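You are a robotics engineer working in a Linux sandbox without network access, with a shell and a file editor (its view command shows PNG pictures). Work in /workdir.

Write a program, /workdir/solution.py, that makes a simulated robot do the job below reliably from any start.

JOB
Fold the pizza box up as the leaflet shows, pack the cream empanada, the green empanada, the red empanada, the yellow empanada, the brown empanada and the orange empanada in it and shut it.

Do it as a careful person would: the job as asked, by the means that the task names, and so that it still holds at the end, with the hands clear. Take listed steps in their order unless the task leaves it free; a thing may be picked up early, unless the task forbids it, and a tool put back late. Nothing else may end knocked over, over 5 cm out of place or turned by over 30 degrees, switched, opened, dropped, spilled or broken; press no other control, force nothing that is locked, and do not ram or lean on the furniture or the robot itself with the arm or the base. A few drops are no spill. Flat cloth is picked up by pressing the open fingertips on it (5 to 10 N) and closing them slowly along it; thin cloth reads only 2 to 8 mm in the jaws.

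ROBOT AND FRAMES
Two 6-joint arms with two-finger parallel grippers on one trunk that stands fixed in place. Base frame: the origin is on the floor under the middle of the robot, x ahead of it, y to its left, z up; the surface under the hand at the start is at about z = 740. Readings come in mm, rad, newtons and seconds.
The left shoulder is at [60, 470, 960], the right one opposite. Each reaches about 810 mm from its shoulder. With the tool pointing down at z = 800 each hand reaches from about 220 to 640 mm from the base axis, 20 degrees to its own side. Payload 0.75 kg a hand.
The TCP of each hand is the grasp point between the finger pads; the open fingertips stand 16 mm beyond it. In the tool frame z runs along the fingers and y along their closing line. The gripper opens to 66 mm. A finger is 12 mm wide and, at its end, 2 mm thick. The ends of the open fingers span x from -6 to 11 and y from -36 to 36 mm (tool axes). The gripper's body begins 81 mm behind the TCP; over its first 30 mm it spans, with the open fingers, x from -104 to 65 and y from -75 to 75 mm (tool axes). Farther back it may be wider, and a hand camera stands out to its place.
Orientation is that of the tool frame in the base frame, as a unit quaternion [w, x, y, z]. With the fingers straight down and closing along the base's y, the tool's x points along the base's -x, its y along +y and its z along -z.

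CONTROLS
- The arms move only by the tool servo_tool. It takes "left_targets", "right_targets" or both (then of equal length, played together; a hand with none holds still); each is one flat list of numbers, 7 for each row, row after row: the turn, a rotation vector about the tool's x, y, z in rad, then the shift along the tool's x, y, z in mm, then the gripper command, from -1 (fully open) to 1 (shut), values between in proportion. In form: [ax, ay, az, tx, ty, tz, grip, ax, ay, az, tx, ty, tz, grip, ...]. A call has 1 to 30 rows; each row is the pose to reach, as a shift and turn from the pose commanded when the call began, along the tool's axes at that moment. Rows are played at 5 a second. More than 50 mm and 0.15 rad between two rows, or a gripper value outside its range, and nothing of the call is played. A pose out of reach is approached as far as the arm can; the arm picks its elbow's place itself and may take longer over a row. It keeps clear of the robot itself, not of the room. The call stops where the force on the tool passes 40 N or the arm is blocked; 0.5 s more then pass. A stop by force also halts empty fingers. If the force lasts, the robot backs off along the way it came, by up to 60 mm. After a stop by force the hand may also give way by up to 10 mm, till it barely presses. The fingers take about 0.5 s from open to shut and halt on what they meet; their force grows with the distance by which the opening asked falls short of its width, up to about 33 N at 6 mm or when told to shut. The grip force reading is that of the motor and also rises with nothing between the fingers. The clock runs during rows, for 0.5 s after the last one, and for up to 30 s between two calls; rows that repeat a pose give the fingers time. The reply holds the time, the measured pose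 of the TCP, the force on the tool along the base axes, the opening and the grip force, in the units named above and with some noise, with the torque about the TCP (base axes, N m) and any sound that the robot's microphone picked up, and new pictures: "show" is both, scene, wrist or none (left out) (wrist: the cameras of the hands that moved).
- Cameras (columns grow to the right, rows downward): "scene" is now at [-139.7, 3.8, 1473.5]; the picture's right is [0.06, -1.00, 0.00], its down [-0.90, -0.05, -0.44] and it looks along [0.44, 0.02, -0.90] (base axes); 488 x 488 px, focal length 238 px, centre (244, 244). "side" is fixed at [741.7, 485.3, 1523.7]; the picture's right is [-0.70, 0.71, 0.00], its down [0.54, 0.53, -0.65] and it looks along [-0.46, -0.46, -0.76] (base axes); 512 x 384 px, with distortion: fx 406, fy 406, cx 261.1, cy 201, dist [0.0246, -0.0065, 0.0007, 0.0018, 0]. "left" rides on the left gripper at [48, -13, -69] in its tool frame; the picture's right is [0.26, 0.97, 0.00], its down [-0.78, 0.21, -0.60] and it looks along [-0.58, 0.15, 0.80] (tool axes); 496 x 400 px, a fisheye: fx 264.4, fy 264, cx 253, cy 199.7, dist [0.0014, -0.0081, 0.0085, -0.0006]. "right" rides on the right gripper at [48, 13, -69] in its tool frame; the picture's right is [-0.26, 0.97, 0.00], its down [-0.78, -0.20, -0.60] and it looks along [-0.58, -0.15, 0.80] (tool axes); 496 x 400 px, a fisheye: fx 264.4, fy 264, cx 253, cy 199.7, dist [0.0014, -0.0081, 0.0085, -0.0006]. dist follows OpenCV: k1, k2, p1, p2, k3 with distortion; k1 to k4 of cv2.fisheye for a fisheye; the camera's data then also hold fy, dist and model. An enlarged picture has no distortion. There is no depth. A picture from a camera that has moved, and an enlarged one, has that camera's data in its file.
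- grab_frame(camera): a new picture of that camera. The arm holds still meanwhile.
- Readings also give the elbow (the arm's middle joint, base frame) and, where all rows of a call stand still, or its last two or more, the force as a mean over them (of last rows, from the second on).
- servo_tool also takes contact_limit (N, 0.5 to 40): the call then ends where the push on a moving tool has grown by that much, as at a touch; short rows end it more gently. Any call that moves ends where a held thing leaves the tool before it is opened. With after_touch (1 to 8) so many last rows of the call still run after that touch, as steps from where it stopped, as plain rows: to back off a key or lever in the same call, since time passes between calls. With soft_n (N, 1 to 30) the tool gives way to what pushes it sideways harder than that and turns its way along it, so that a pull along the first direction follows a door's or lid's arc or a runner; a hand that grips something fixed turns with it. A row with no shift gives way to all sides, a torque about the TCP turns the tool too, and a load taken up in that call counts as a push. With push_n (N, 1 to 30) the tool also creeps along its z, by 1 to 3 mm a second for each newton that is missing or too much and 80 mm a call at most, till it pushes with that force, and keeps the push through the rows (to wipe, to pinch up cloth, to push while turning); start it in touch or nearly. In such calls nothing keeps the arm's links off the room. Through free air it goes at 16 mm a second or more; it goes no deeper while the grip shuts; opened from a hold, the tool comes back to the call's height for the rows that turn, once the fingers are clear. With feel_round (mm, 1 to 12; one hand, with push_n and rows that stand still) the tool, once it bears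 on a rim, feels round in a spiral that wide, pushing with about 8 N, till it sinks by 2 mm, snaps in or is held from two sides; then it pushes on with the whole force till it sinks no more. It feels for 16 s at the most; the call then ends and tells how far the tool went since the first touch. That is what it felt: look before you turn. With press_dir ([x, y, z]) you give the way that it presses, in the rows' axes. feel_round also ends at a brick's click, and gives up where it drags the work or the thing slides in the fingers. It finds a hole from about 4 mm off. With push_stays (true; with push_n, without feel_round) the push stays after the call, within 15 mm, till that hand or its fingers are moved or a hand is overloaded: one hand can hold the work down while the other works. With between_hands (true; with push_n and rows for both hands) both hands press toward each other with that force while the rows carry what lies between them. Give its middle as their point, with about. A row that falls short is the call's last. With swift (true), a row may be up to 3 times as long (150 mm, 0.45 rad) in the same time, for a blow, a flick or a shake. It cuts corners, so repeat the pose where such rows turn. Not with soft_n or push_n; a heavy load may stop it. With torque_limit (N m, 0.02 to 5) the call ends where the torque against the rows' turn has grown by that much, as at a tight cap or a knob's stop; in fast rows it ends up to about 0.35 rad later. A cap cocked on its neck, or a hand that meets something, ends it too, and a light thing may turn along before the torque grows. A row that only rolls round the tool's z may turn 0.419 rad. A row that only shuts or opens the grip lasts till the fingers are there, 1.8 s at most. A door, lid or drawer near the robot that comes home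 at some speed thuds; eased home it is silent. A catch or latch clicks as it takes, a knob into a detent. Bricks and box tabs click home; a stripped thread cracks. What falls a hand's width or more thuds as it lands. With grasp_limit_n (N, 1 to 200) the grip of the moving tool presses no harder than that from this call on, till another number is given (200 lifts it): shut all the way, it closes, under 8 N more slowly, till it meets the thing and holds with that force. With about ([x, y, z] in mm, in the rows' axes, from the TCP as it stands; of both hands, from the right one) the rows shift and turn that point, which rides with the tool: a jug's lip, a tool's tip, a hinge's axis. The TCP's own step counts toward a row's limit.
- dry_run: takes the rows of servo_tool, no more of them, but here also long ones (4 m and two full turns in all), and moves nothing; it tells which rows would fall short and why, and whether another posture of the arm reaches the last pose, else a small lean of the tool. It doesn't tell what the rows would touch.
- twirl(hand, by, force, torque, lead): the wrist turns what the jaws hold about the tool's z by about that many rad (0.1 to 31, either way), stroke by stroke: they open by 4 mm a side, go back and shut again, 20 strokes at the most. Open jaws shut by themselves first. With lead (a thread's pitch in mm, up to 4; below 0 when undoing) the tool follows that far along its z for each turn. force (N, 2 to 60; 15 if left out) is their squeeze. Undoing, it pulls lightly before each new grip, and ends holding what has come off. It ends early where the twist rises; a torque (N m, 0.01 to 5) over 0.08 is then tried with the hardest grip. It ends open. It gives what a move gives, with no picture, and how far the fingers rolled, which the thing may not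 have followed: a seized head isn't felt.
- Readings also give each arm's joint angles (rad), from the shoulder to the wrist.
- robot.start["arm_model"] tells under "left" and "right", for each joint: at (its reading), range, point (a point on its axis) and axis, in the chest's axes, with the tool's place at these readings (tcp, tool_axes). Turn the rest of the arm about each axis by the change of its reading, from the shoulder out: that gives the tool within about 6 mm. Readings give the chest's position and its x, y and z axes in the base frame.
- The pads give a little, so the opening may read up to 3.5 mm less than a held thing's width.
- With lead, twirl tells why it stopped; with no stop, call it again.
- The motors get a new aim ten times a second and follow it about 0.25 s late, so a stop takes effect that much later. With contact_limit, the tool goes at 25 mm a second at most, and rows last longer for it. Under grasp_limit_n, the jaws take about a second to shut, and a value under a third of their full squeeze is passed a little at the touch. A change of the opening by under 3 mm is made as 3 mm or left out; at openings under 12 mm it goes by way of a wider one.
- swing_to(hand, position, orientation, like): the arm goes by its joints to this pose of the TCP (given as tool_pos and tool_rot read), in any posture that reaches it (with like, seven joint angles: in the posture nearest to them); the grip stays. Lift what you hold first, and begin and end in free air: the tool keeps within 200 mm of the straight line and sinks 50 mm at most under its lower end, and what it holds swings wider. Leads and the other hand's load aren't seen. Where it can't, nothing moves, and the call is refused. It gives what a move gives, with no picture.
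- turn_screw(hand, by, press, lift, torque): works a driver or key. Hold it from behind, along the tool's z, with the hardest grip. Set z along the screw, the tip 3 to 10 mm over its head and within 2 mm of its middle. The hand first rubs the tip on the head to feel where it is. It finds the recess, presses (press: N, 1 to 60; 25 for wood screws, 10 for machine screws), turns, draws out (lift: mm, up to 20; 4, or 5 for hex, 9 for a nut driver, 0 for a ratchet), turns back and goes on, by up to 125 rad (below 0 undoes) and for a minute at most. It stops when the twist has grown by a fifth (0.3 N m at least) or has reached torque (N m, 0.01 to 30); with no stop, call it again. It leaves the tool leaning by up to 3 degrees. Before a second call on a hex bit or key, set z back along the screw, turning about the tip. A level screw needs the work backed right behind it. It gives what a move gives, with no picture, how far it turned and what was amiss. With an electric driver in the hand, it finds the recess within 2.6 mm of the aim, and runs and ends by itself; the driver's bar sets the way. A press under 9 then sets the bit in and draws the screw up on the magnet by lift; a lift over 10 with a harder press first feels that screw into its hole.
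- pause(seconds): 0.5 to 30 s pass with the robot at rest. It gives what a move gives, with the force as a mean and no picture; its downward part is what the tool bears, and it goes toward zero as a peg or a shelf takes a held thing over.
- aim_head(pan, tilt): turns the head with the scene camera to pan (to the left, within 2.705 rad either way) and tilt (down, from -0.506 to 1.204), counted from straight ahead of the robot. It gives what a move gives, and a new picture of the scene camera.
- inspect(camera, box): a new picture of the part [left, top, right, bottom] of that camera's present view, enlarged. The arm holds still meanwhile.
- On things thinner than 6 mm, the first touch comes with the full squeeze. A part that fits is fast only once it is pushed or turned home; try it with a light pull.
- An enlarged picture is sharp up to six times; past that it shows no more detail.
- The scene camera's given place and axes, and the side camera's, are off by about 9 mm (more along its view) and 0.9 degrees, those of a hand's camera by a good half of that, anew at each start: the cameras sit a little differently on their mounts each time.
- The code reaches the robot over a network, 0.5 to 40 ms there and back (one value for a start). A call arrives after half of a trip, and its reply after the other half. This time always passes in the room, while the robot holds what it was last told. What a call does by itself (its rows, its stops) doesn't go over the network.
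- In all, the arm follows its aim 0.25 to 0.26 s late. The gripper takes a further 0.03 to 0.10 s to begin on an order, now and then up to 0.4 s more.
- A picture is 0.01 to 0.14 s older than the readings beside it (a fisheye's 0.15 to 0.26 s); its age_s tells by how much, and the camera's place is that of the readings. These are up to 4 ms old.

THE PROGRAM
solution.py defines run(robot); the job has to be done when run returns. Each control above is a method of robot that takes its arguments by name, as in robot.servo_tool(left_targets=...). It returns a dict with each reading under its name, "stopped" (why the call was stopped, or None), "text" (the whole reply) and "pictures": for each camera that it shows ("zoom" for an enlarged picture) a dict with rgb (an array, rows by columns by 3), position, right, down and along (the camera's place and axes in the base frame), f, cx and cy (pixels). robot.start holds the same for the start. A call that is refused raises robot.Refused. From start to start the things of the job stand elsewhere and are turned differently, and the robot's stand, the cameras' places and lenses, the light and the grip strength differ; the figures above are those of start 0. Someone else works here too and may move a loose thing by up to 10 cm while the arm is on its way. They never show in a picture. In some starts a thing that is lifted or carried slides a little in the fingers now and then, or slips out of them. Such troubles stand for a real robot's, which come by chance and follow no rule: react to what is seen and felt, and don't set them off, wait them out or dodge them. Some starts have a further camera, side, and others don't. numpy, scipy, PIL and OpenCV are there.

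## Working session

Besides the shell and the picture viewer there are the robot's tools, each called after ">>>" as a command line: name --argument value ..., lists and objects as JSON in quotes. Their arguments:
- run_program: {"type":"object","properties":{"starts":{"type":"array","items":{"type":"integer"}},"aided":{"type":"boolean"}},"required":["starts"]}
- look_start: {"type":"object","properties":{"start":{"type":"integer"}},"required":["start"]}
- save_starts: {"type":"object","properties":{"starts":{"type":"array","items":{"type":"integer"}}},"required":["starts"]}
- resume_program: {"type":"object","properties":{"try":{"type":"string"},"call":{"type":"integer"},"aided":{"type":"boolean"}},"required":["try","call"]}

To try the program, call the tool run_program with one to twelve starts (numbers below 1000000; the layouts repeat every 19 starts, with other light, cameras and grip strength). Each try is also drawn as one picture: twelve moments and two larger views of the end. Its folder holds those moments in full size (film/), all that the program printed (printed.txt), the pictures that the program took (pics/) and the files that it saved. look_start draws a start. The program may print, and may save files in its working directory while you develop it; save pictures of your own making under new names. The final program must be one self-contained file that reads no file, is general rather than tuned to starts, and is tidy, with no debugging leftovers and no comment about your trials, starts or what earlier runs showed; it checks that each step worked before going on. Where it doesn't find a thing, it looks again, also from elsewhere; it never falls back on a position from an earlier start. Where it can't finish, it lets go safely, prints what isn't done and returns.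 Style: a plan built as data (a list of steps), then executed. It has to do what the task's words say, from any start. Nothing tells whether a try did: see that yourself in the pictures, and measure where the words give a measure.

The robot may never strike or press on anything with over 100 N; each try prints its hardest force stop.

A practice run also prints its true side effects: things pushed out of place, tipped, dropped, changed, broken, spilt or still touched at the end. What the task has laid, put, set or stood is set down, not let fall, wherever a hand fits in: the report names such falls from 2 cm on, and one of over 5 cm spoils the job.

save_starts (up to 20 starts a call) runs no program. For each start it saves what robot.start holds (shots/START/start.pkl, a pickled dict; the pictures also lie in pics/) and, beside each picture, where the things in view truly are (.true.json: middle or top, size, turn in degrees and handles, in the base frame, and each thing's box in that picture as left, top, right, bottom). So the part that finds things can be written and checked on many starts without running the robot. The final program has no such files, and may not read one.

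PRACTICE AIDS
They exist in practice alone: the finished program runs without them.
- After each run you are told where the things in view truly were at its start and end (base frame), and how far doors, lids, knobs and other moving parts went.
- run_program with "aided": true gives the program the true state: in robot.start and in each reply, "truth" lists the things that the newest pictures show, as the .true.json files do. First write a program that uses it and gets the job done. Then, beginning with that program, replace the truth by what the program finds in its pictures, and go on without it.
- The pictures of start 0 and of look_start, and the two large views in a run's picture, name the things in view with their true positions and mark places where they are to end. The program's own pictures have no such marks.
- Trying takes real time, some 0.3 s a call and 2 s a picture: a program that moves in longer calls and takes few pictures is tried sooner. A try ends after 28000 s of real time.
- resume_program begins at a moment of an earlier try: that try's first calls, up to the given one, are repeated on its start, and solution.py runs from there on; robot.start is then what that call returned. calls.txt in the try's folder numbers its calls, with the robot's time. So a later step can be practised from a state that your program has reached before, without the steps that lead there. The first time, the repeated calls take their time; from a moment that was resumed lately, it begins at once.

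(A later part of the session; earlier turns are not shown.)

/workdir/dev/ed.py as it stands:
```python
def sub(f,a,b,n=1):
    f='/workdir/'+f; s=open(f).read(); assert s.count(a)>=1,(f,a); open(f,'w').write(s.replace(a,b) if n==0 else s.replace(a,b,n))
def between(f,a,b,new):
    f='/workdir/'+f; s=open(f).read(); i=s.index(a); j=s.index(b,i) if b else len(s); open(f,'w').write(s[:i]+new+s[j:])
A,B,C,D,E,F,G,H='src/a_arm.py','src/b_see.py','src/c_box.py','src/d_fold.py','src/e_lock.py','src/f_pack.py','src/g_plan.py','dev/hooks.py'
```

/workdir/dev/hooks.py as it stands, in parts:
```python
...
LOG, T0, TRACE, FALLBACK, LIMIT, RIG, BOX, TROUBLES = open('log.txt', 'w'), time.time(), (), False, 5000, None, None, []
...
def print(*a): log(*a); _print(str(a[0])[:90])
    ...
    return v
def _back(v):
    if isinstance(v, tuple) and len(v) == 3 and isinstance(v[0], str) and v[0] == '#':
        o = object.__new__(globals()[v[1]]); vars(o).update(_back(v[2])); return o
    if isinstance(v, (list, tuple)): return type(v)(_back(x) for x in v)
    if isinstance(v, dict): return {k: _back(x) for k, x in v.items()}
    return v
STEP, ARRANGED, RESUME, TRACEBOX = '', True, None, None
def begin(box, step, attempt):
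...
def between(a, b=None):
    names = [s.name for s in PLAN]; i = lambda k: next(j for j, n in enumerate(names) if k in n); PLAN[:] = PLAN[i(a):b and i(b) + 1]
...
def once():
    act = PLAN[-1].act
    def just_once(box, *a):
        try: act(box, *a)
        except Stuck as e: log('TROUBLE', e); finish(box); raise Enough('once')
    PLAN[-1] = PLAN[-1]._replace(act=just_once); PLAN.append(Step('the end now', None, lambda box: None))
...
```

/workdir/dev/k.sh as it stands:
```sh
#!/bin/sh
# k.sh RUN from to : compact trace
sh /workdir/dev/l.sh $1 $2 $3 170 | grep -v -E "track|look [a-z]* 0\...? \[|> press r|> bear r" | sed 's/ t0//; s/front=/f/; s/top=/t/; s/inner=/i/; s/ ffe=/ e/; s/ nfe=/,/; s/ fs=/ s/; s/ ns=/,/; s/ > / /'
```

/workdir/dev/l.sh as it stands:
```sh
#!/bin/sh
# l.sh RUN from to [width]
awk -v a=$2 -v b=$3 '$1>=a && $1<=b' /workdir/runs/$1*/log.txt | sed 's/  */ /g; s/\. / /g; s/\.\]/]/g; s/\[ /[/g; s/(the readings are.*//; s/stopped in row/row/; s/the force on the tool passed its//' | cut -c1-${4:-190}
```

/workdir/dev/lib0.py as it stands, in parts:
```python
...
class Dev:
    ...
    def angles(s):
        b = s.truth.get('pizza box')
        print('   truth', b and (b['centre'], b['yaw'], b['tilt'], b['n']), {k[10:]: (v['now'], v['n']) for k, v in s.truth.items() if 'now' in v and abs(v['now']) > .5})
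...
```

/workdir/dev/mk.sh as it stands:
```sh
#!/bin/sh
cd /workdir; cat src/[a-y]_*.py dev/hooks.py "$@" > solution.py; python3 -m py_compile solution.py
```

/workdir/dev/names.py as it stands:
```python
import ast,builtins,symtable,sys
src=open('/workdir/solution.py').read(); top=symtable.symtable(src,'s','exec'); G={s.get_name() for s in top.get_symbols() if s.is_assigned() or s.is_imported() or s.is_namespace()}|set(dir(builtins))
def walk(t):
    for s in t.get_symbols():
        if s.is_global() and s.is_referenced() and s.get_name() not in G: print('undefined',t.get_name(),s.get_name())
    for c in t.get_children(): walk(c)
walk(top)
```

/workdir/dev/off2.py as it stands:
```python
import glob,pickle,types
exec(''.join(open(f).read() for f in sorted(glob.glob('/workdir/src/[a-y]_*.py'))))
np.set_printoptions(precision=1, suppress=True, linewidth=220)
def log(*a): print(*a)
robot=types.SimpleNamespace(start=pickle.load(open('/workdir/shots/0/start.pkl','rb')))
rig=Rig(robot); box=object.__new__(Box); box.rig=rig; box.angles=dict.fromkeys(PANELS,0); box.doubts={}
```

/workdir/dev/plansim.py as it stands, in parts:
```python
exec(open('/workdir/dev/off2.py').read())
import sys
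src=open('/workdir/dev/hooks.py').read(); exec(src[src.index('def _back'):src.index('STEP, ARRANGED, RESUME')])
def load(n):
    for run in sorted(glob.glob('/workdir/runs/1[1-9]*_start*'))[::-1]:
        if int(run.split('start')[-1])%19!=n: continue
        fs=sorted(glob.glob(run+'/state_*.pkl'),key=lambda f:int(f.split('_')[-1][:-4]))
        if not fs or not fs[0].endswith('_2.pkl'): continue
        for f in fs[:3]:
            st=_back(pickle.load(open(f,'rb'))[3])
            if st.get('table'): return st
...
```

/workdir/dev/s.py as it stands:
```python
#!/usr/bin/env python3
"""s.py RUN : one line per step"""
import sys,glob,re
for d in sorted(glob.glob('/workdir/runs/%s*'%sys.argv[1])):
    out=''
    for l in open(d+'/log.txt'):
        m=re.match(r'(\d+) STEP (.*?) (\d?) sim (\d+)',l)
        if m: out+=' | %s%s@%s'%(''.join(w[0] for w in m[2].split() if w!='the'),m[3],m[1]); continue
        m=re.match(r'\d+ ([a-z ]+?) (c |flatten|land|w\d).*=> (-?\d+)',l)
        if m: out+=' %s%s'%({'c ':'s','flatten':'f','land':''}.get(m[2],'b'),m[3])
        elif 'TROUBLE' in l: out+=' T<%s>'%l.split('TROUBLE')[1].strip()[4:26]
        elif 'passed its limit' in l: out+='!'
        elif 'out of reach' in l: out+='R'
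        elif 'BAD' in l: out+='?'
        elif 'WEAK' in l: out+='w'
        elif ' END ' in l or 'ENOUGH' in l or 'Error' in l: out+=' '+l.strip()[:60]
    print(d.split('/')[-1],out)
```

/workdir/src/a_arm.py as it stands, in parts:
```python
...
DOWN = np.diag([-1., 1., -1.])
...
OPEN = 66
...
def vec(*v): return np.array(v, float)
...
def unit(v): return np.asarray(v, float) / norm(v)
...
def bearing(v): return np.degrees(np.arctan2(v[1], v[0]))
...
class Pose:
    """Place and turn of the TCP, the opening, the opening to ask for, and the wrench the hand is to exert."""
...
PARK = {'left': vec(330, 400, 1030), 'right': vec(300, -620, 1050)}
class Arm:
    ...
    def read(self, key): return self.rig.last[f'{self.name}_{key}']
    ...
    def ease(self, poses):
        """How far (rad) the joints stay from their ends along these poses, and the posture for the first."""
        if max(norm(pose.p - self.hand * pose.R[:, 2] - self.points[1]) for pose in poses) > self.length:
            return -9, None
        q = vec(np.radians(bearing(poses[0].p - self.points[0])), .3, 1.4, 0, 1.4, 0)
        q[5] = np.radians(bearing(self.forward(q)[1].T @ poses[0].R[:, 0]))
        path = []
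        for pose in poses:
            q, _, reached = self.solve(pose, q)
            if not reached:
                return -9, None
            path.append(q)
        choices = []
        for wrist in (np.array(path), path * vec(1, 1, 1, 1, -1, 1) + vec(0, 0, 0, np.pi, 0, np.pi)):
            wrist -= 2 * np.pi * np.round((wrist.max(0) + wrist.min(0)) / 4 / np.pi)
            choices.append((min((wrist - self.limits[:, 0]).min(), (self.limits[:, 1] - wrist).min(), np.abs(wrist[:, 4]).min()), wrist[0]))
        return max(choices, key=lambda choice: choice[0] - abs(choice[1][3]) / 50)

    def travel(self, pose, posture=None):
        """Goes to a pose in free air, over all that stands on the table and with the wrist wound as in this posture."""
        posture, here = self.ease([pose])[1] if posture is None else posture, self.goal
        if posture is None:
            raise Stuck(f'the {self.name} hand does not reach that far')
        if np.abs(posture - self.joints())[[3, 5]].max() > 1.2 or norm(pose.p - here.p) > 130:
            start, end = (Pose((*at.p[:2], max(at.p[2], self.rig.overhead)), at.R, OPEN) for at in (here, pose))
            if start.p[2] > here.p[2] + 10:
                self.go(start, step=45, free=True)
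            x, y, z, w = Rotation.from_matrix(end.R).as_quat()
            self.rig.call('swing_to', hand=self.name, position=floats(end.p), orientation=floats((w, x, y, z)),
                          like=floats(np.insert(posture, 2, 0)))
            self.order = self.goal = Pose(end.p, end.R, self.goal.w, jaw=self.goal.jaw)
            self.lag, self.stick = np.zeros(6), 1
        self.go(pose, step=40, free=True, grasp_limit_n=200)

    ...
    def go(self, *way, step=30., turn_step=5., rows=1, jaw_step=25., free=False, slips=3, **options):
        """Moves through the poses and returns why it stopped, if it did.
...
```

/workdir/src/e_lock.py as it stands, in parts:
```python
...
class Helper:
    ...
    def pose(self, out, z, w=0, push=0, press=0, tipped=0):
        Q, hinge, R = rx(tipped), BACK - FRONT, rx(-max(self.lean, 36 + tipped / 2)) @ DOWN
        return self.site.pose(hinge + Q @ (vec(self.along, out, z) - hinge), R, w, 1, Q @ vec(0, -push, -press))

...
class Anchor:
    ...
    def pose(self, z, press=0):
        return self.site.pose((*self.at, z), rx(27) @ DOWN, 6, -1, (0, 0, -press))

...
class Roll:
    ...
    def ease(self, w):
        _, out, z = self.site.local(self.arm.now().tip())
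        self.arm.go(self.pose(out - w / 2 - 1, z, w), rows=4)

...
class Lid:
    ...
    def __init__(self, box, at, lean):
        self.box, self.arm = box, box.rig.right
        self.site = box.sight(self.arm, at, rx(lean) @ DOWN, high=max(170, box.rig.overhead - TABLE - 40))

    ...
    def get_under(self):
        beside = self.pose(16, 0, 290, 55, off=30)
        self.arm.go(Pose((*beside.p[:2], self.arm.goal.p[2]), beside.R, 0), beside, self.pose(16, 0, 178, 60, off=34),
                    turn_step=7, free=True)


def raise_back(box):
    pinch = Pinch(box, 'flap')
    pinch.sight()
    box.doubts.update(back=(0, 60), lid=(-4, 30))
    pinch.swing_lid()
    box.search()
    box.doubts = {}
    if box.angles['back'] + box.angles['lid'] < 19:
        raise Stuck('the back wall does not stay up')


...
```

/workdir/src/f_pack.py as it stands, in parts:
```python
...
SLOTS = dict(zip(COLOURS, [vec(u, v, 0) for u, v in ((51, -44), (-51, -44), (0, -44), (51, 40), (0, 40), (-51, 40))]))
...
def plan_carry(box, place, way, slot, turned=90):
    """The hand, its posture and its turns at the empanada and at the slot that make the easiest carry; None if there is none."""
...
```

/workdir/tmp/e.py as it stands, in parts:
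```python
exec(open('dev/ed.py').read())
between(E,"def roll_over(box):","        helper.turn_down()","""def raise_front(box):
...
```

```bash
cd /workdir && grep -E "^(1091|123[0-9]) " runs/132*/log.txt | cut -c1-150; cat > dev/w1.py <<'EOF'
exec(open('/workdir/dev/off2.py').read())
src=open('/workdir/dev/hooks.py').read(); exec(src[src.index('def _back'):src.index('STEP, ARRANGED, RESUME')])
st=_back(pickle.load(open('runs/132_start24/state_1235.pkl','rb')))
vars(box).update(st[3])
np.set_printoptions(precision=2)
print(st[1]['goal'].p, st[2]['goal'].p)
arm, posture, R, R2, slot = plan_carry(box, vec(484,80,750), -142, SLOTS['brown'])
print(arm.name, posture, R[:,2], R[:,0], arm.ease([Pose(PARK[arm.name],DOWN,66)]), st[0]['overhead'])
EOF
python3 dev/w1.py
```

```text
1091    track 0.62  [320. -39.] 28 err [-7.6 -3.2] 1.6
1091    measure back 10/24 BAD lid 16/-1 BAD
1091 STEP slide the box to the sheet  sim 1476 real 276 [328 -36 26 t0] fs=90 ns=89 fw=93 nw=93 flap=53 front=89 top=88 inner=91 back=24 ffe=90 nfe=90
1234 find yellow 24 0.57 [385.4 -26.3 750. ] 100 true-[6.6 1.3 3. ] yaw 96 tilt 0
1235    track 0.71  [338. -66.] 7 err [-8.  -0.3] 1.1
1235 STEP pack the brown empanada  sim 1670 real 551 [346 -66 6 t0] fs=92 ns=89 fw=93 nw=93 flap=53 front=89 top=88 inner=91 back=23 ffe=90 nfe=90 fbe
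1236 find brown 24 0.80 [479.  81. 750.] 215 true-[11. -1.  4.] yaw 218 tilt 0
1237    track 0.71  [338. -66.] 7 err [-8.1 -0.3] 1.2
1238    ! refused swing_to it found no way there; nothing moved
1238 TROUBLE it found no way there; nothing moved
1238 STEP pack the brown empanada 1 sim 1670 real 555 [346 -66 6 t0] fs=92 ns=89 fw=93 nw=93 flap=53 front=89 top=88 inner=91 back=23 ffe=90 nfe=90 fb
1239    track 0.71  [338. -66.] 7 err [-8.1 -0.3] 1.1
[ 330.  400. 1030.] [ 300. -620. 1050.]
left [ 0.75  1.05  0.83 -0.    1.26 -1.73] [ 0.  0. -1.] [0.79 0.62 0.  ] (np.float64(0.7471476342698242), array([ 0.25, -0.26,  1.95,  0.  ,  1.45,  0.25])) 949.4858841431997
```

```bash
cd /workdir && cat > /tmp/p.py <<'EOF'
exec(open('dev/ed.py').read())
sub(A,"q = vec(np.radians(bearing(poses[0].p - self.points[0])),","q = vec(-np.radians(bearing(poses[0].p - self.points[0])),")
sub(A,"            start, end = (Pose((*at.p[:2], max(at.p[2], self.rig.overhead)), at.R, OPEN) for at in (here, pose))\n","            start, end = self.above(here), self.above(pose)\n")
sub(A,"    def travel(self, pose, posture=None):","""    def above(self, pose):
        \"\"\"The pose raised over all that stands on the table, and drawn toward the shoulder if it is out of reach there.\"\"\"
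        inward = unit((self.points[0] - pose.p) * (1, 1, 0))
        raised = [Pose(pose.p + Z * max(self.rig.overhead - pose.p[2], 0) + inward * by, pose.R, OPEN) for by in (0, 25, 50, 90, -40)]
        return next((at for at in raised if self.ease([at])[0] > .12), raised[0])

    def travel(self, pose, posture=None):""")
sub(A,"for pose in poses) > self.length:","for pose in poses) > self.length - 6:")
sub(E,"box.doubts.update(back=(0, 60), lid=(-4, 30))","box.doubts.update(back=(0, 60))")
sub(E,"if box.angles['back'] + box.angles['lid'] < 19:","if box.angles['back'] < 15:")
sub(E,"""        beside = self.pose(16, 0, 290, 55, off=30)
        self.arm.go(Pose((*beside.p[:2], self.arm.goal.p[2]), beside.R, 0), beside, self.pose(16, 0, 178, 60, off=34),""","""        low = min(self.box.angles['back'] + self.box.angles['lid'] - 4, 16)
        beside = self.pose(low, 0, 290, 55, off=30)
        self.arm.go(Pose((*beside.p[:2], self.arm.goal.p[2]), beside.R, 0), beside, self.pose(low, 0, 178, 60, off=34),""")
EOF
python3 /tmp/p.py; cat >> dev/w1.py <<'EOF'
rig.overhead=950
for dx in (0,10,20):
    p=Pose(vec(484+dx,80,950),R,66); print(arm.ease([p]), arm.above(p).p)
EOF
python3 dev/w1.py
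```

```text
[ 330.  400. 1030.] [ 300. -620. 1050.]
left [ 0.75  1.05  0.83 -0.    1.26 -1.73] [ 0.  0. -1.] [0.79 0.62 0.  ] (np.float64(0.7471419025387724), array([ 0.25, -0.26,  1.95,  0.  ,  1.45,  0.25])) 949.4858841431997
(-9, None) [465.6   96.92 950.  ]
(-9, None) [475.41  96.71 950.  ]
(-9, None) [485.22  96.5  950.  ]
```

```bash
cd /workdir && cat > dev/x1.py <<'EOF'
RESUME=('132_start24',1235); FALLBACK=True; TRACE=('back wall','shut')
def setup(robot): between('pack the brown','shut'); once()
EOF
sh dev/mk.sh dev/x1.py; python3 dev/names.py
```

```text
(no output)
```

>>> resume_program --try "132_start24" --call 1235 --aided true

```text
start 24: the program ran to its end; ended at 1765 s after 71 calls; force stops 0; side effects: pz box front is still touched; pz box lid is still touched; empanada was let fall 3 cm into its place; picture: runs/133_start24/film.png
truly, at the start (base frame, mm): pizza box middle [477.0, -319.0, 741.0], turned 142.0 degrees; empanada middle [405.0, 211.0, 754.0], turned -143.0 degrees; pizza box inside top [476.0, -320.0, 743.0], turned 142.0 degrees; empanada middle [487.0, 265.0, 754.0], turned -153.0 degrees; empanada middle [447.0, 145.0, 754.0], turned -150.0 degrees; empanada middle [530.0, 199.0, 754.0], turned -140.0 degrees; empanada middle [490.0, 80.0, 754.0], turned -142.0 degrees; empanada middle [572.0, 134.0, 754.0], turned -151.0 degrees; baking sheet middle [488.0, 174.0, 744.0], turned -147.0 degrees; pizza box right side middle [378.0, -241.0, 741.0], turned to 0.0 degrees (shut 90.0, open 0.0); pizza box right front ear middle [459.0, -137.0, 741.0], turned to 0.0 degrees (shut 90.0, open 0.0); pizza box right back ear middle [298.0, -344.0, 741.0], turned to 0.0 degrees (shut 90.0, open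 0.0); pizza box front wall middle [557.0, -215.0, 741.0], turned to -0.0 degrees (shut 90.0, open 0.0); pizza box wall top middle [574.0, -194.0, 741.0], turned to 0.0 degrees (shut 90.0, open 0.0); pizza box inner wall middle [591.0, -172.0, 741.0], turned to 0.0 degrees (shut 90.0, open 0.0); pizza box back wall middle [397.0, -422.0, 741.0], turned to -0.0 degrees (shut 90.0, open 0.0)
truly, at the end (base frame, mm): pizza box middle [350.0, -71.0, 741.0], turned -173.0 degrees; empanada middle [411.0, -109.0, 753.0], turned -81.0 degrees; pizza box inside top [350.0, -73.0, 743.0], turned -173.0 degrees; empanada middle [488.0, 269.0, 754.0], turned -144.0 degrees; empanada middle [353.0, -114.0, 753.0], turned -84.0 degrees; empanada middle [392.0, -28.0, 753.0], turned 96.0 degrees; empanada middle [341.0, -25.0, 753.0], turned -81.0 degrees; empanada middle [295.0, -40.0, 753.0], turned -83.0 degrees; pizza box wall top middle [336.0, 32.0, 790.0], turned to 87.8 degrees (shut 90.0, open 0.0); pizza box front wall middle [336.0, 35.0, 766.0], turned to 89.4 degrees (shut 90.0, open 0.0); pizza box inner wall middle [337.0, 28.0, 766.0], turned to 91.3 degrees (shut 90.0, open 0.0); pizza box back wall middle [364.0, -177.0, 766.0], turned to 90.6 degrees (shut 90.0, open 0.0); pizza box lid flap middle [337.0, 28.0, 853.0], turned to 53.0 degrees (shut 90.0, open 0.0); pizza box right front ear middle [264.0, 22.0, 766.0], turned to 89.6 degrees (shut 90.0, open 0.0); pizza box left back ear middle [436.0, -163.0, 765.0], turned to 90.9 degrees (shut 90.0, open 0.0); pizza box right back ear middle [289.0, -181.0, 766.0], turned to 94.1 degrees (shut 90.0, open 0.0)
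truly, parts that move: pizza box right side turns from 90 (shut) to 0 (open) degrees: 0 at the start, 0 to 89.1 on the way, 89 at the end; pizza box right front ear turns from 90 (shut) to 0 (open) degrees: 0 at the start, 0 to 89.6 on the way, 89.6 at the end; pizza box right back ear turns from 90 (shut) to 0 (open) degrees: 0 at the start, 0 to 94.1 on the way, 94.1 at the end; pizza box front wall turns from 90 (shut) to 0 (open) degrees: -0 at the start, -0 to 89.4 on the way, 89.4 at the end; pizza box wall top turns from 90 (shut) to 0 (open) degrees: 0 at the start, 0 to 87.9 on the way, 87.8 at the end; pizza box inner wall turns from 90 (shut) to 0 (open) degrees: 0 at the start, 0 to 91.3 on the way, 91.3 at the end; pizza box back wall turns from 90 (shut) to 0 (open) degrees: -0 at the start, -0 to 90.6 on the way, 90.6 at the end; pizza box lid flap turns from 90 (shut) to 0 (open) degrees: 55.5 at the start, 48.1 to 55.5 on the way, 53 at the end
enough at shut the lid
1 troubles
```

```bash
cd /workdir && cat > dev/j.sh <<'EOF'
#!/bin/sh
sh /workdir/dev/k.sh $1 $2 $3 | grep -v -E " find | grasp | set | near " | sed -E "s/ s[89].'?,[89].'?//; s/ f89'? t8.'? i9.'?//; s/ e90'?,90'?//; s/ t8[5-9]'?//; s/ fbe.*//; s/ fw=/ w/; s/ nw=/,/; s/back=/b/; s/lid=/l/; s/flap=/f/"
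EOF
python3 dev/s.py 133; sh dev/j.sh 133 0 1900 | head -70
```

```text
133_start24  | pbe@1235 | poe@1260 | sl@1285w T<box is not where it wa> 1306 END sim 1764 real 394 [350 -71 7 t0] fs=91' ns=89' fw=9 1306 ENOUGH once
1235 STEP pack the brown empanada sim 1669 real 251 [346 -66 6] w93,93 f53 b23
1260 STEP pack the orange empanada sim 1701 real 294 [350 -69 7] w93,93 f53 b23
1285 STEP shut the lid sim 1734 real 337 [350 -69 7] w93,93 f53 b22
1297 back_up l [-13 1 30] w0 g18 F[-2 4 1] [350 -71 7] b22 f53' w93',93' 
1299 get_under r [-2 -439 28] w0 g18 F[1 -1 1] [350 -71 7] b22 f53 w93,93 
1302 shut r [6 -154 106] w45 g1 F[-3 -3 3] [350 -71 7] b90 l47 f53' w93,93' 
1304 shut r [2 -174 66] w58 g0 F[0 -2 3] [350 -71 7] b91 l47' f53 w93',93' 
1305 TROUBLE the box is not where it was
1306 END sim 1764 real 394 [350 -71 7] w93',93' f53 b91 l47'
1306 ENOUGH once
```

```bash
cd /workdir && grep -E " find | grasp | set | near |   !" runs/132*/log.txt runs/133*/log.txt -h | grep -v refused | cut -c1-130 | sed -n '1,22p;27,40p'; grep -E "^130[0-9]" runs/133*/log.txt | grep track; python3 dev/m.py 133 3 420 1302-1305
```

```text
1136 find cream 24 0.82 [393. 211. 750.] 220 true-[12.  0.  4.] yaw 217 tilt 0
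1142 near cream left 0.49 [391. 201. 750.] 215 true-[14. 10.  4.] yaw 217 tilt 0 lean 30 [ 51. -44.   0.]
1148    grasp [387.7 201.9 748.9] w34.0 g4.1
1154    set [ 53.6 -47.2   7.7] w34.0 g4.2 [-5.   6.2  1.2]
1159 find cream 24 0.50 [ 396.4 -107.6  750. ] 275 true-[6.6 1.6 3. ] yaw 276 tilt 0
1161 find green 24 0.84 [473. 265. 750.] 205 true-[14.  0.  4.] yaw 207 tilt 0
1167 near green left 0.75 [473. 265. 750.] 210 true-[14.  0.  4.] yaw 207 tilt 0 lean 20 [-51. -44.   0.]
1173    grasp [473.8 262.6 747.2] w34.2 g3.8
1179    set [-50.8 -45.9  11.2] w32.4 g6.2 [-2.2  5.6  8.6]
1184 find green 24 0.64 [ 294.6 -124.1  750. ] 95 true-[5.4 0.1 3. ] yaw 94 tilt 1
1186 find red 24 0.80 [435. 145. 750.] 210 true-[12.  0.  4.] yaw 210 tilt 0
1192 near red left 0.45 [441. 145. 750.] 210 true-[6. 0. 4.] yaw 210 tilt 0 lean 30 [  0. -44.   0.]
1198    grasp [440.1 147.  746.5] w34.2 g4.2
1204    set [  0.  -45.3   5.5] w34.2 g4.0 [-3.7  5.6  1.1]
1209 find red 24 0.68 [ 343.3 -112.   750. ] 275 true-[ 8.7 -0.   3. ] yaw 276 tilt 0
1211 find yellow 24 0.75 [517. 201. 750.] 220 true-[13. -2.  4.] yaw 220 tilt 0
1217 near yellow left 0.63 [517. 197. 750.] 220 true-[13.  2.  4.] yaw 220 tilt 0 lean 10 [51. 40.  0.]
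1223    grasp [513.7 197.6 743.2] w34.2 g3.4
1229    set [49.8 41.3  7.7] w34.2 g4.0 [-4.   6.2  6.3]
1234 find yellow 24 0.57 [385.4 -26.3 750. ] 100 true-[6.6 1.3 3. ] yaw 96 tilt 0
1236 find brown 24 0.80 [479.  81. 750.] 215 true-[11. -1.  4.] yaw 218 tilt 0
1240 find brown 24 0.80 [479.  81. 750.] 215 true-[11. -1.  4.] yaw 218 tilt 0
1248    grasp [476.7  78.9 746.1] w34.4 g4.0
1254    set [-0.2 43.3  3.7] w34.4 g3.8 [-1.8  3.6  1.4]
1259 find brown 24 0.59 [332.5 -25.4 750. ] 275 true-[8.5 2.4 3. ] yaw 279 tilt 0
1261 find orange 24 0.72 [561. 135. 750.] 210 true-[11. -1.  4.] yaw 209 tilt 0
1267 near orange left 0.50 [569. 137. 750.] 210 true-[ 3. -3.  4.] yaw 209 tilt 0 lean 7 [-51.  40.   0.]
1273    grasp [567.4 140.4 750.3] w34.4 g4.0
1279    set [-50.6  40.5   6. ] w34.4 g3.3 [-2.7  3.7  3.5]
1284 find orange 24 0.47 [288.  -40.4 750. ] 275 true-[8.  3.4 3. ] yaw 277 tilt 0
1305    track 0.35 WEAK [342. -69.] 8 err [-7.8  1.8] 1.0
/workdir/runs/133_start24 3
```

View /workdir/tmp/m.png

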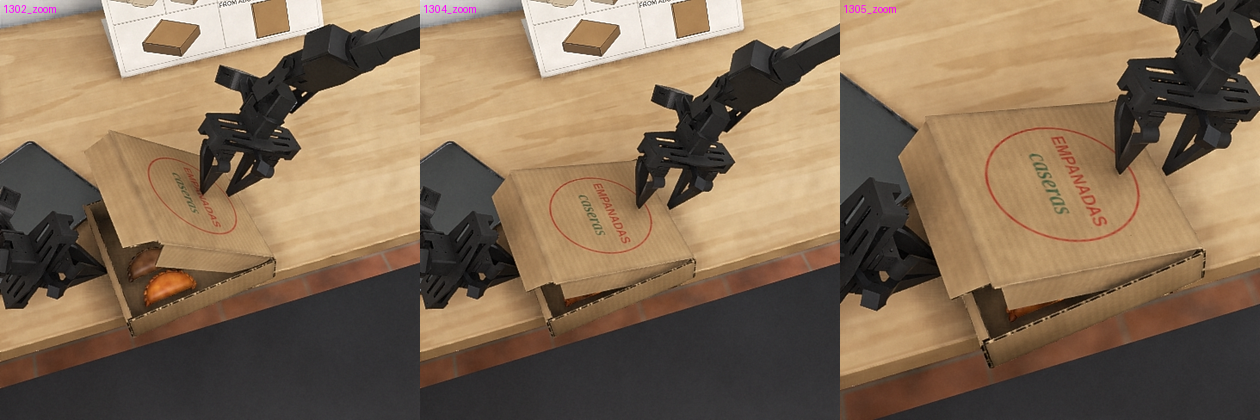

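```bash
cd /workdir && sed -n '/^class View/,/^def mount_error/p' src/b_see.py | head -150; grep -n "^def \|^class " src/b_see.py
```

```text
class View:
    """A picture whose camera's given place is put right by a turn and a shift."""

    def __init__(self, picture, shift=np.zeros(3), Q=np.eye(3)):
        self.camera, self.rgb = picture, np.ascontiguousarray(picture['rgb'])
        self.R = Q @ Rotation.from_matrix(np.array([picture[k] for k in ('right', 'down', 'along')]).T).as_matrix()
        self.p = Q @ picture['position'] + shift
        self.log = np.log(self.rgb.astype(np.float32) + 16)

    def pixels(self, points):
        camera = self.camera
        x, y, z = np.moveaxis((points - self.p) @ self.R, -1, 0)
        if camera.get('model') == 'fisheye':
            r = np.hypot(x, y) + 1e-9
            t = np.arctan2(r, z)
            k = t * np.polyval([*camera['dist'][::-1], 1], np.minimum(t * t, 2)) / r
        else:
            k = 1 / np.maximum(z, 1)
        return np.stack([camera['cx'] + camera['f'] * x * k, camera['cy'] + camera.get('fy', camera['f']) * y * k], -1) - .5

    def sample(self, image, points):
        """What the image shows at these points of the room."""
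        return cv2.remap(image, self.pixels(points).astype(np.float32), None, cv2.INTER_LINEAR)

    def lit(self):
        """Where the picture is not covered by the black robot."""
        light = blurred(self.rgb.max(2), 1)
        return cv2.morphologyEx((light > .42 * np.percentile(light, 70)).astype(np.float32), cv2.MORPH_CLOSE, disc(9))

    def tones(self):
        """How much lighter, redder and yellower than the table each pixel is."""
        tones = self.log @ np.array([(1 / 3, 1 / 3, 1 / 3), (1, -1, 0), (.5, .5, -1)], np.float32).T
        return tones - np.median(tones[(tones[..., 2] > np.percentile(tones[..., 2], 90) / 2) & (self.lit > 0)], 0)

    def lines(self):
        """How much each pixel looks like an edge or a crease: by tolerance (1, 2, 4, 8 and 16 pixels) and direction."""
        grey, tint = self.log.mean(2), self.log[..., 0] - self.log[..., 2]
        steps = [np.gradient(blurred(image, width) - blurred(image, 3.5)) for image, width in ((grey * 3.5, .9), (tint * 4, 1.3))]
        dips = [[np.gradient(g) for g in np.gradient(blurred(grey, width) * width ** 2 * gain)] for width, gain in ((1.1, 7), (2.6, 3))]
        responses, (v, u) = [], np.mgrid[-12:13, -12:13]
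        for way in np.arange(WAYS) * 180 / WAYS:
            s, c = cosd(way), -sind(way)
            kernel = np.exp(-(u * s - v * c) ** 2 / 60 - (u * c + v * s) ** 2 / .5)
            across = [s * dv + c * du for dv, du in steps] + [s * s * h[0][0] + 2 * s * c * h[0][1] + c * c * h[1][1] for h in dips]
            a, b, fine, wide = (cv2.filter2D(image.astype(np.float32), -1, kernel / kernel.sum()) for image in across)
            responses.append(np.maximum(np.abs(a) + np.abs(b), np.maximum(fine, wide)) ** 2)
        maps = [np.array(responses) / (blurred(cv2.dilate(np.max(responses, 0), disc(9)), 2) + .045 ** 2)]
        for size in (3, 3, 5, 9, 17):
            maps.append([blurred(cv2.dilate(np.minimum(image, 1), disc(size)), size / 5) for image in maps[-1]])
        return np.maximum(np.array(maps[1:]), .3 * (1 - self.lit))


def mount_error(view, pose):
23:def panel_frames(angles):
33:def lineage(name):
37:def blank_pieces():
58:def folded_pieces(frames):
63:def hidden(points, eye, frames):
81:def blurred(image, width):
85:def disc(size):
89:class View:
144:def mount_error(view, pose):
164:class Sketch:
219:def fit_blank(view, c, B, angles, pivot, spread, loose, without=(), count=1200):
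233:def grid(xs, ys, z):
241:def spot(view, colour, near, within):
257:class Table:
```

```bash
cd /workdir && sed -n '164,232p' src/b_see.py; grep -n "def gap" -A8 old/src3/e_lock.py | head -12
```

```text
class Sketch:
    """The lines of the blank that one camera would see, were the blank at c with the axes B."""

    def __init__(self, view, c, B, angles, without=()):
        frames, eye = panel_frames(angles), (view.p - c) @ B
        middle, run = folded_pieces(frames)
        at, ahead = (view.pixels(c + p @ B.T) for p in (middle, middle + run))
        wanted = np.isin(OWNERS, [name for name in PANELS if not set(lineage(name)) & set(without)])
        self.seen = wanted & ~hidden(middle, eye, frames) & ((at > 4) & (at < vec(*view.lit.shape[::-1]) - 5)).all(1)
        self.view, self.c, self.B, self.angles, self.middle = view, c, B, angles, middle[self.seen]
        self.points, at, along = c + self.middle @ B.T, at[self.seen], (ahead - at)[self.seen]
        self.way = np.round(bearing(along.T) / 180 * WAYS).astype(int) % WAYS
        self.normal = along[:, ::-1] * (-1, 1) / norm(along)[:, None]
        self.scale = np.maximum(view.camera['f'] / norm(self.middle - eye), .7)
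        to = at[:, None] - at
        alike = (np.abs(self.normal @ self.normal.T) > .95) * np.exp(-((to * self.normal).sum(2) / self.scale / 4) ** 2)
        crowd = (alike * np.maximum(1 - np.abs((to * along).sum(2)) / norm(along) ** 2, 0)).sum(0)
        self.weight = np.minimum(norm(along) / self.scale / 12, 1) / crowd

    def read(self, at, tolerance):
        level = np.clip(np.round(np.log2(tolerance * self.scale)).astype(int), 0, 4)
        u, v = np.moveaxis(np.clip(np.round(at).astype(int), 0, np.array(self.view.lit.shape[::-1]) - 1), -1, 0)
        return self.view.lines[level, self.way, v, u]

    def merit(self):
        return self.weight @ (self.read(self.view.pixels(self.points), 1.2) - .33)

    def match(self):
        weight = self.weight * self.view.sample(self.view.lit, self.points[None])[0]
        return weight @ self.read(self.view.pixels(self.points), 1.2) / (weight.sum() + 3)

    def align(self, pivot, loose, sigma, spent, tries, tolerances):
        """Draws the most promising of the tried changes to the picture's lines; returns the one that ends best."""
        bends = np.array([(folded_pieces(panel_frames({**self.angles, name: self.angles.get(name, 0) + 1}))[0][self.seen]
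                           - self.middle) @ self.B.T for name in loose]).reshape(len(loose), *self.points.shape)

        def pixels(changes):
            Q = Rotation.from_rotvec(changes[:, 3:6], degrees=True).as_matrix()
            return self.view.pixels((self.points - pivot + np.tensordot(changes[:, 6:], bends, 1)) @ Q.transpose(0, 2, 1)
                                    + pivot + changes[:, None, :3])

        def merit(changes, tolerance):
            return self.read(pixels(changes), tolerance) @ self.weight - .4 * (((changes + spent) / sigma) ** 2).sum(1)
        J = ((pixels(np.eye(len(sigma))) - self.view.pixels(self.points)) * self.normal).sum(2) / self.scale
        tries = tries[np.argsort(-np.concatenate([merit(part, tolerances[0]) for part in np.array_split(tries, 8)]))[:40]]
        for tolerance in np.repeat(tolerances, 3):
            at = pixels(tries)
            low, middle, high = (self.read(at + self.normal * (e * tolerance * self.scale)[:, None], tolerance) ** 2 for e in (-1.3, 0, 1.3))
            weight = self.weight * (low + middle + high) / (low + middle + high + .3) / (tolerance ** 2 + 2)
            H = (J * weight[:, None]) @ J.T + np.diag(sigma ** -2.)
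            pull = (weight * 1.6 * tolerance * (high - low) / (low + middle + high + .01)) @ J.T - (tries + spent) / sigma ** 2
            tries = tries + np.linalg.solve(H, pull[..., None])[..., 0]
        return tries[merit(tries, tolerances[-1]).argmax()]


def fit_blank(view, c, B, angles, pivot, spread, loose, without=(), count=1200):
    """Moves and folds the model till it matches the picture.

    spread is the doubt in the pose (three shifts, three turns about the pivot), loose that in single creases."""
    sigma = vec(*spread, *loose.values())
    spent, tries = 0 * sigma, np.random.default_rng(0).normal(size=(count, len(sigma))) * sigma
    for tolerances in ((10, 5, 2.5, 1.2)[spread[0] < 8:], (2.5, 1.2)):
        change = Sketch(view, c, B, angles, without).align(pivot, loose, sigma, spent, tries, tolerances)
        spent, tries, Q = spent + change, tries[:16] / np.maximum(sigma, 4), expr(np.radians(change[3:6]))
        c, B = pivot + Q @ (c - pivot) + change[:3], Q @ B
        angles = {**angles, **{name: angles.get(name, 0) + more for name, more in zip(loose, change[6:])}}
    return Sketch(view, c, B, angles, without)


254:    def gap():
255-        box.doubts = {'back': (76, 92), 'lid': (40, 100), 'flap': (36, 100)}
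256-        sketch = box.track(vec(0, 0, 40), 200)
257-        if not sketch:
258-            raise Stuck('the box is not where it was')
259-        box.measure(sketch, keep_doubts=True)
260-        return 180 - box.angles['back'] - box.angles['lid']
261-
262-    def at_flap(opening, flap, along=27):
```

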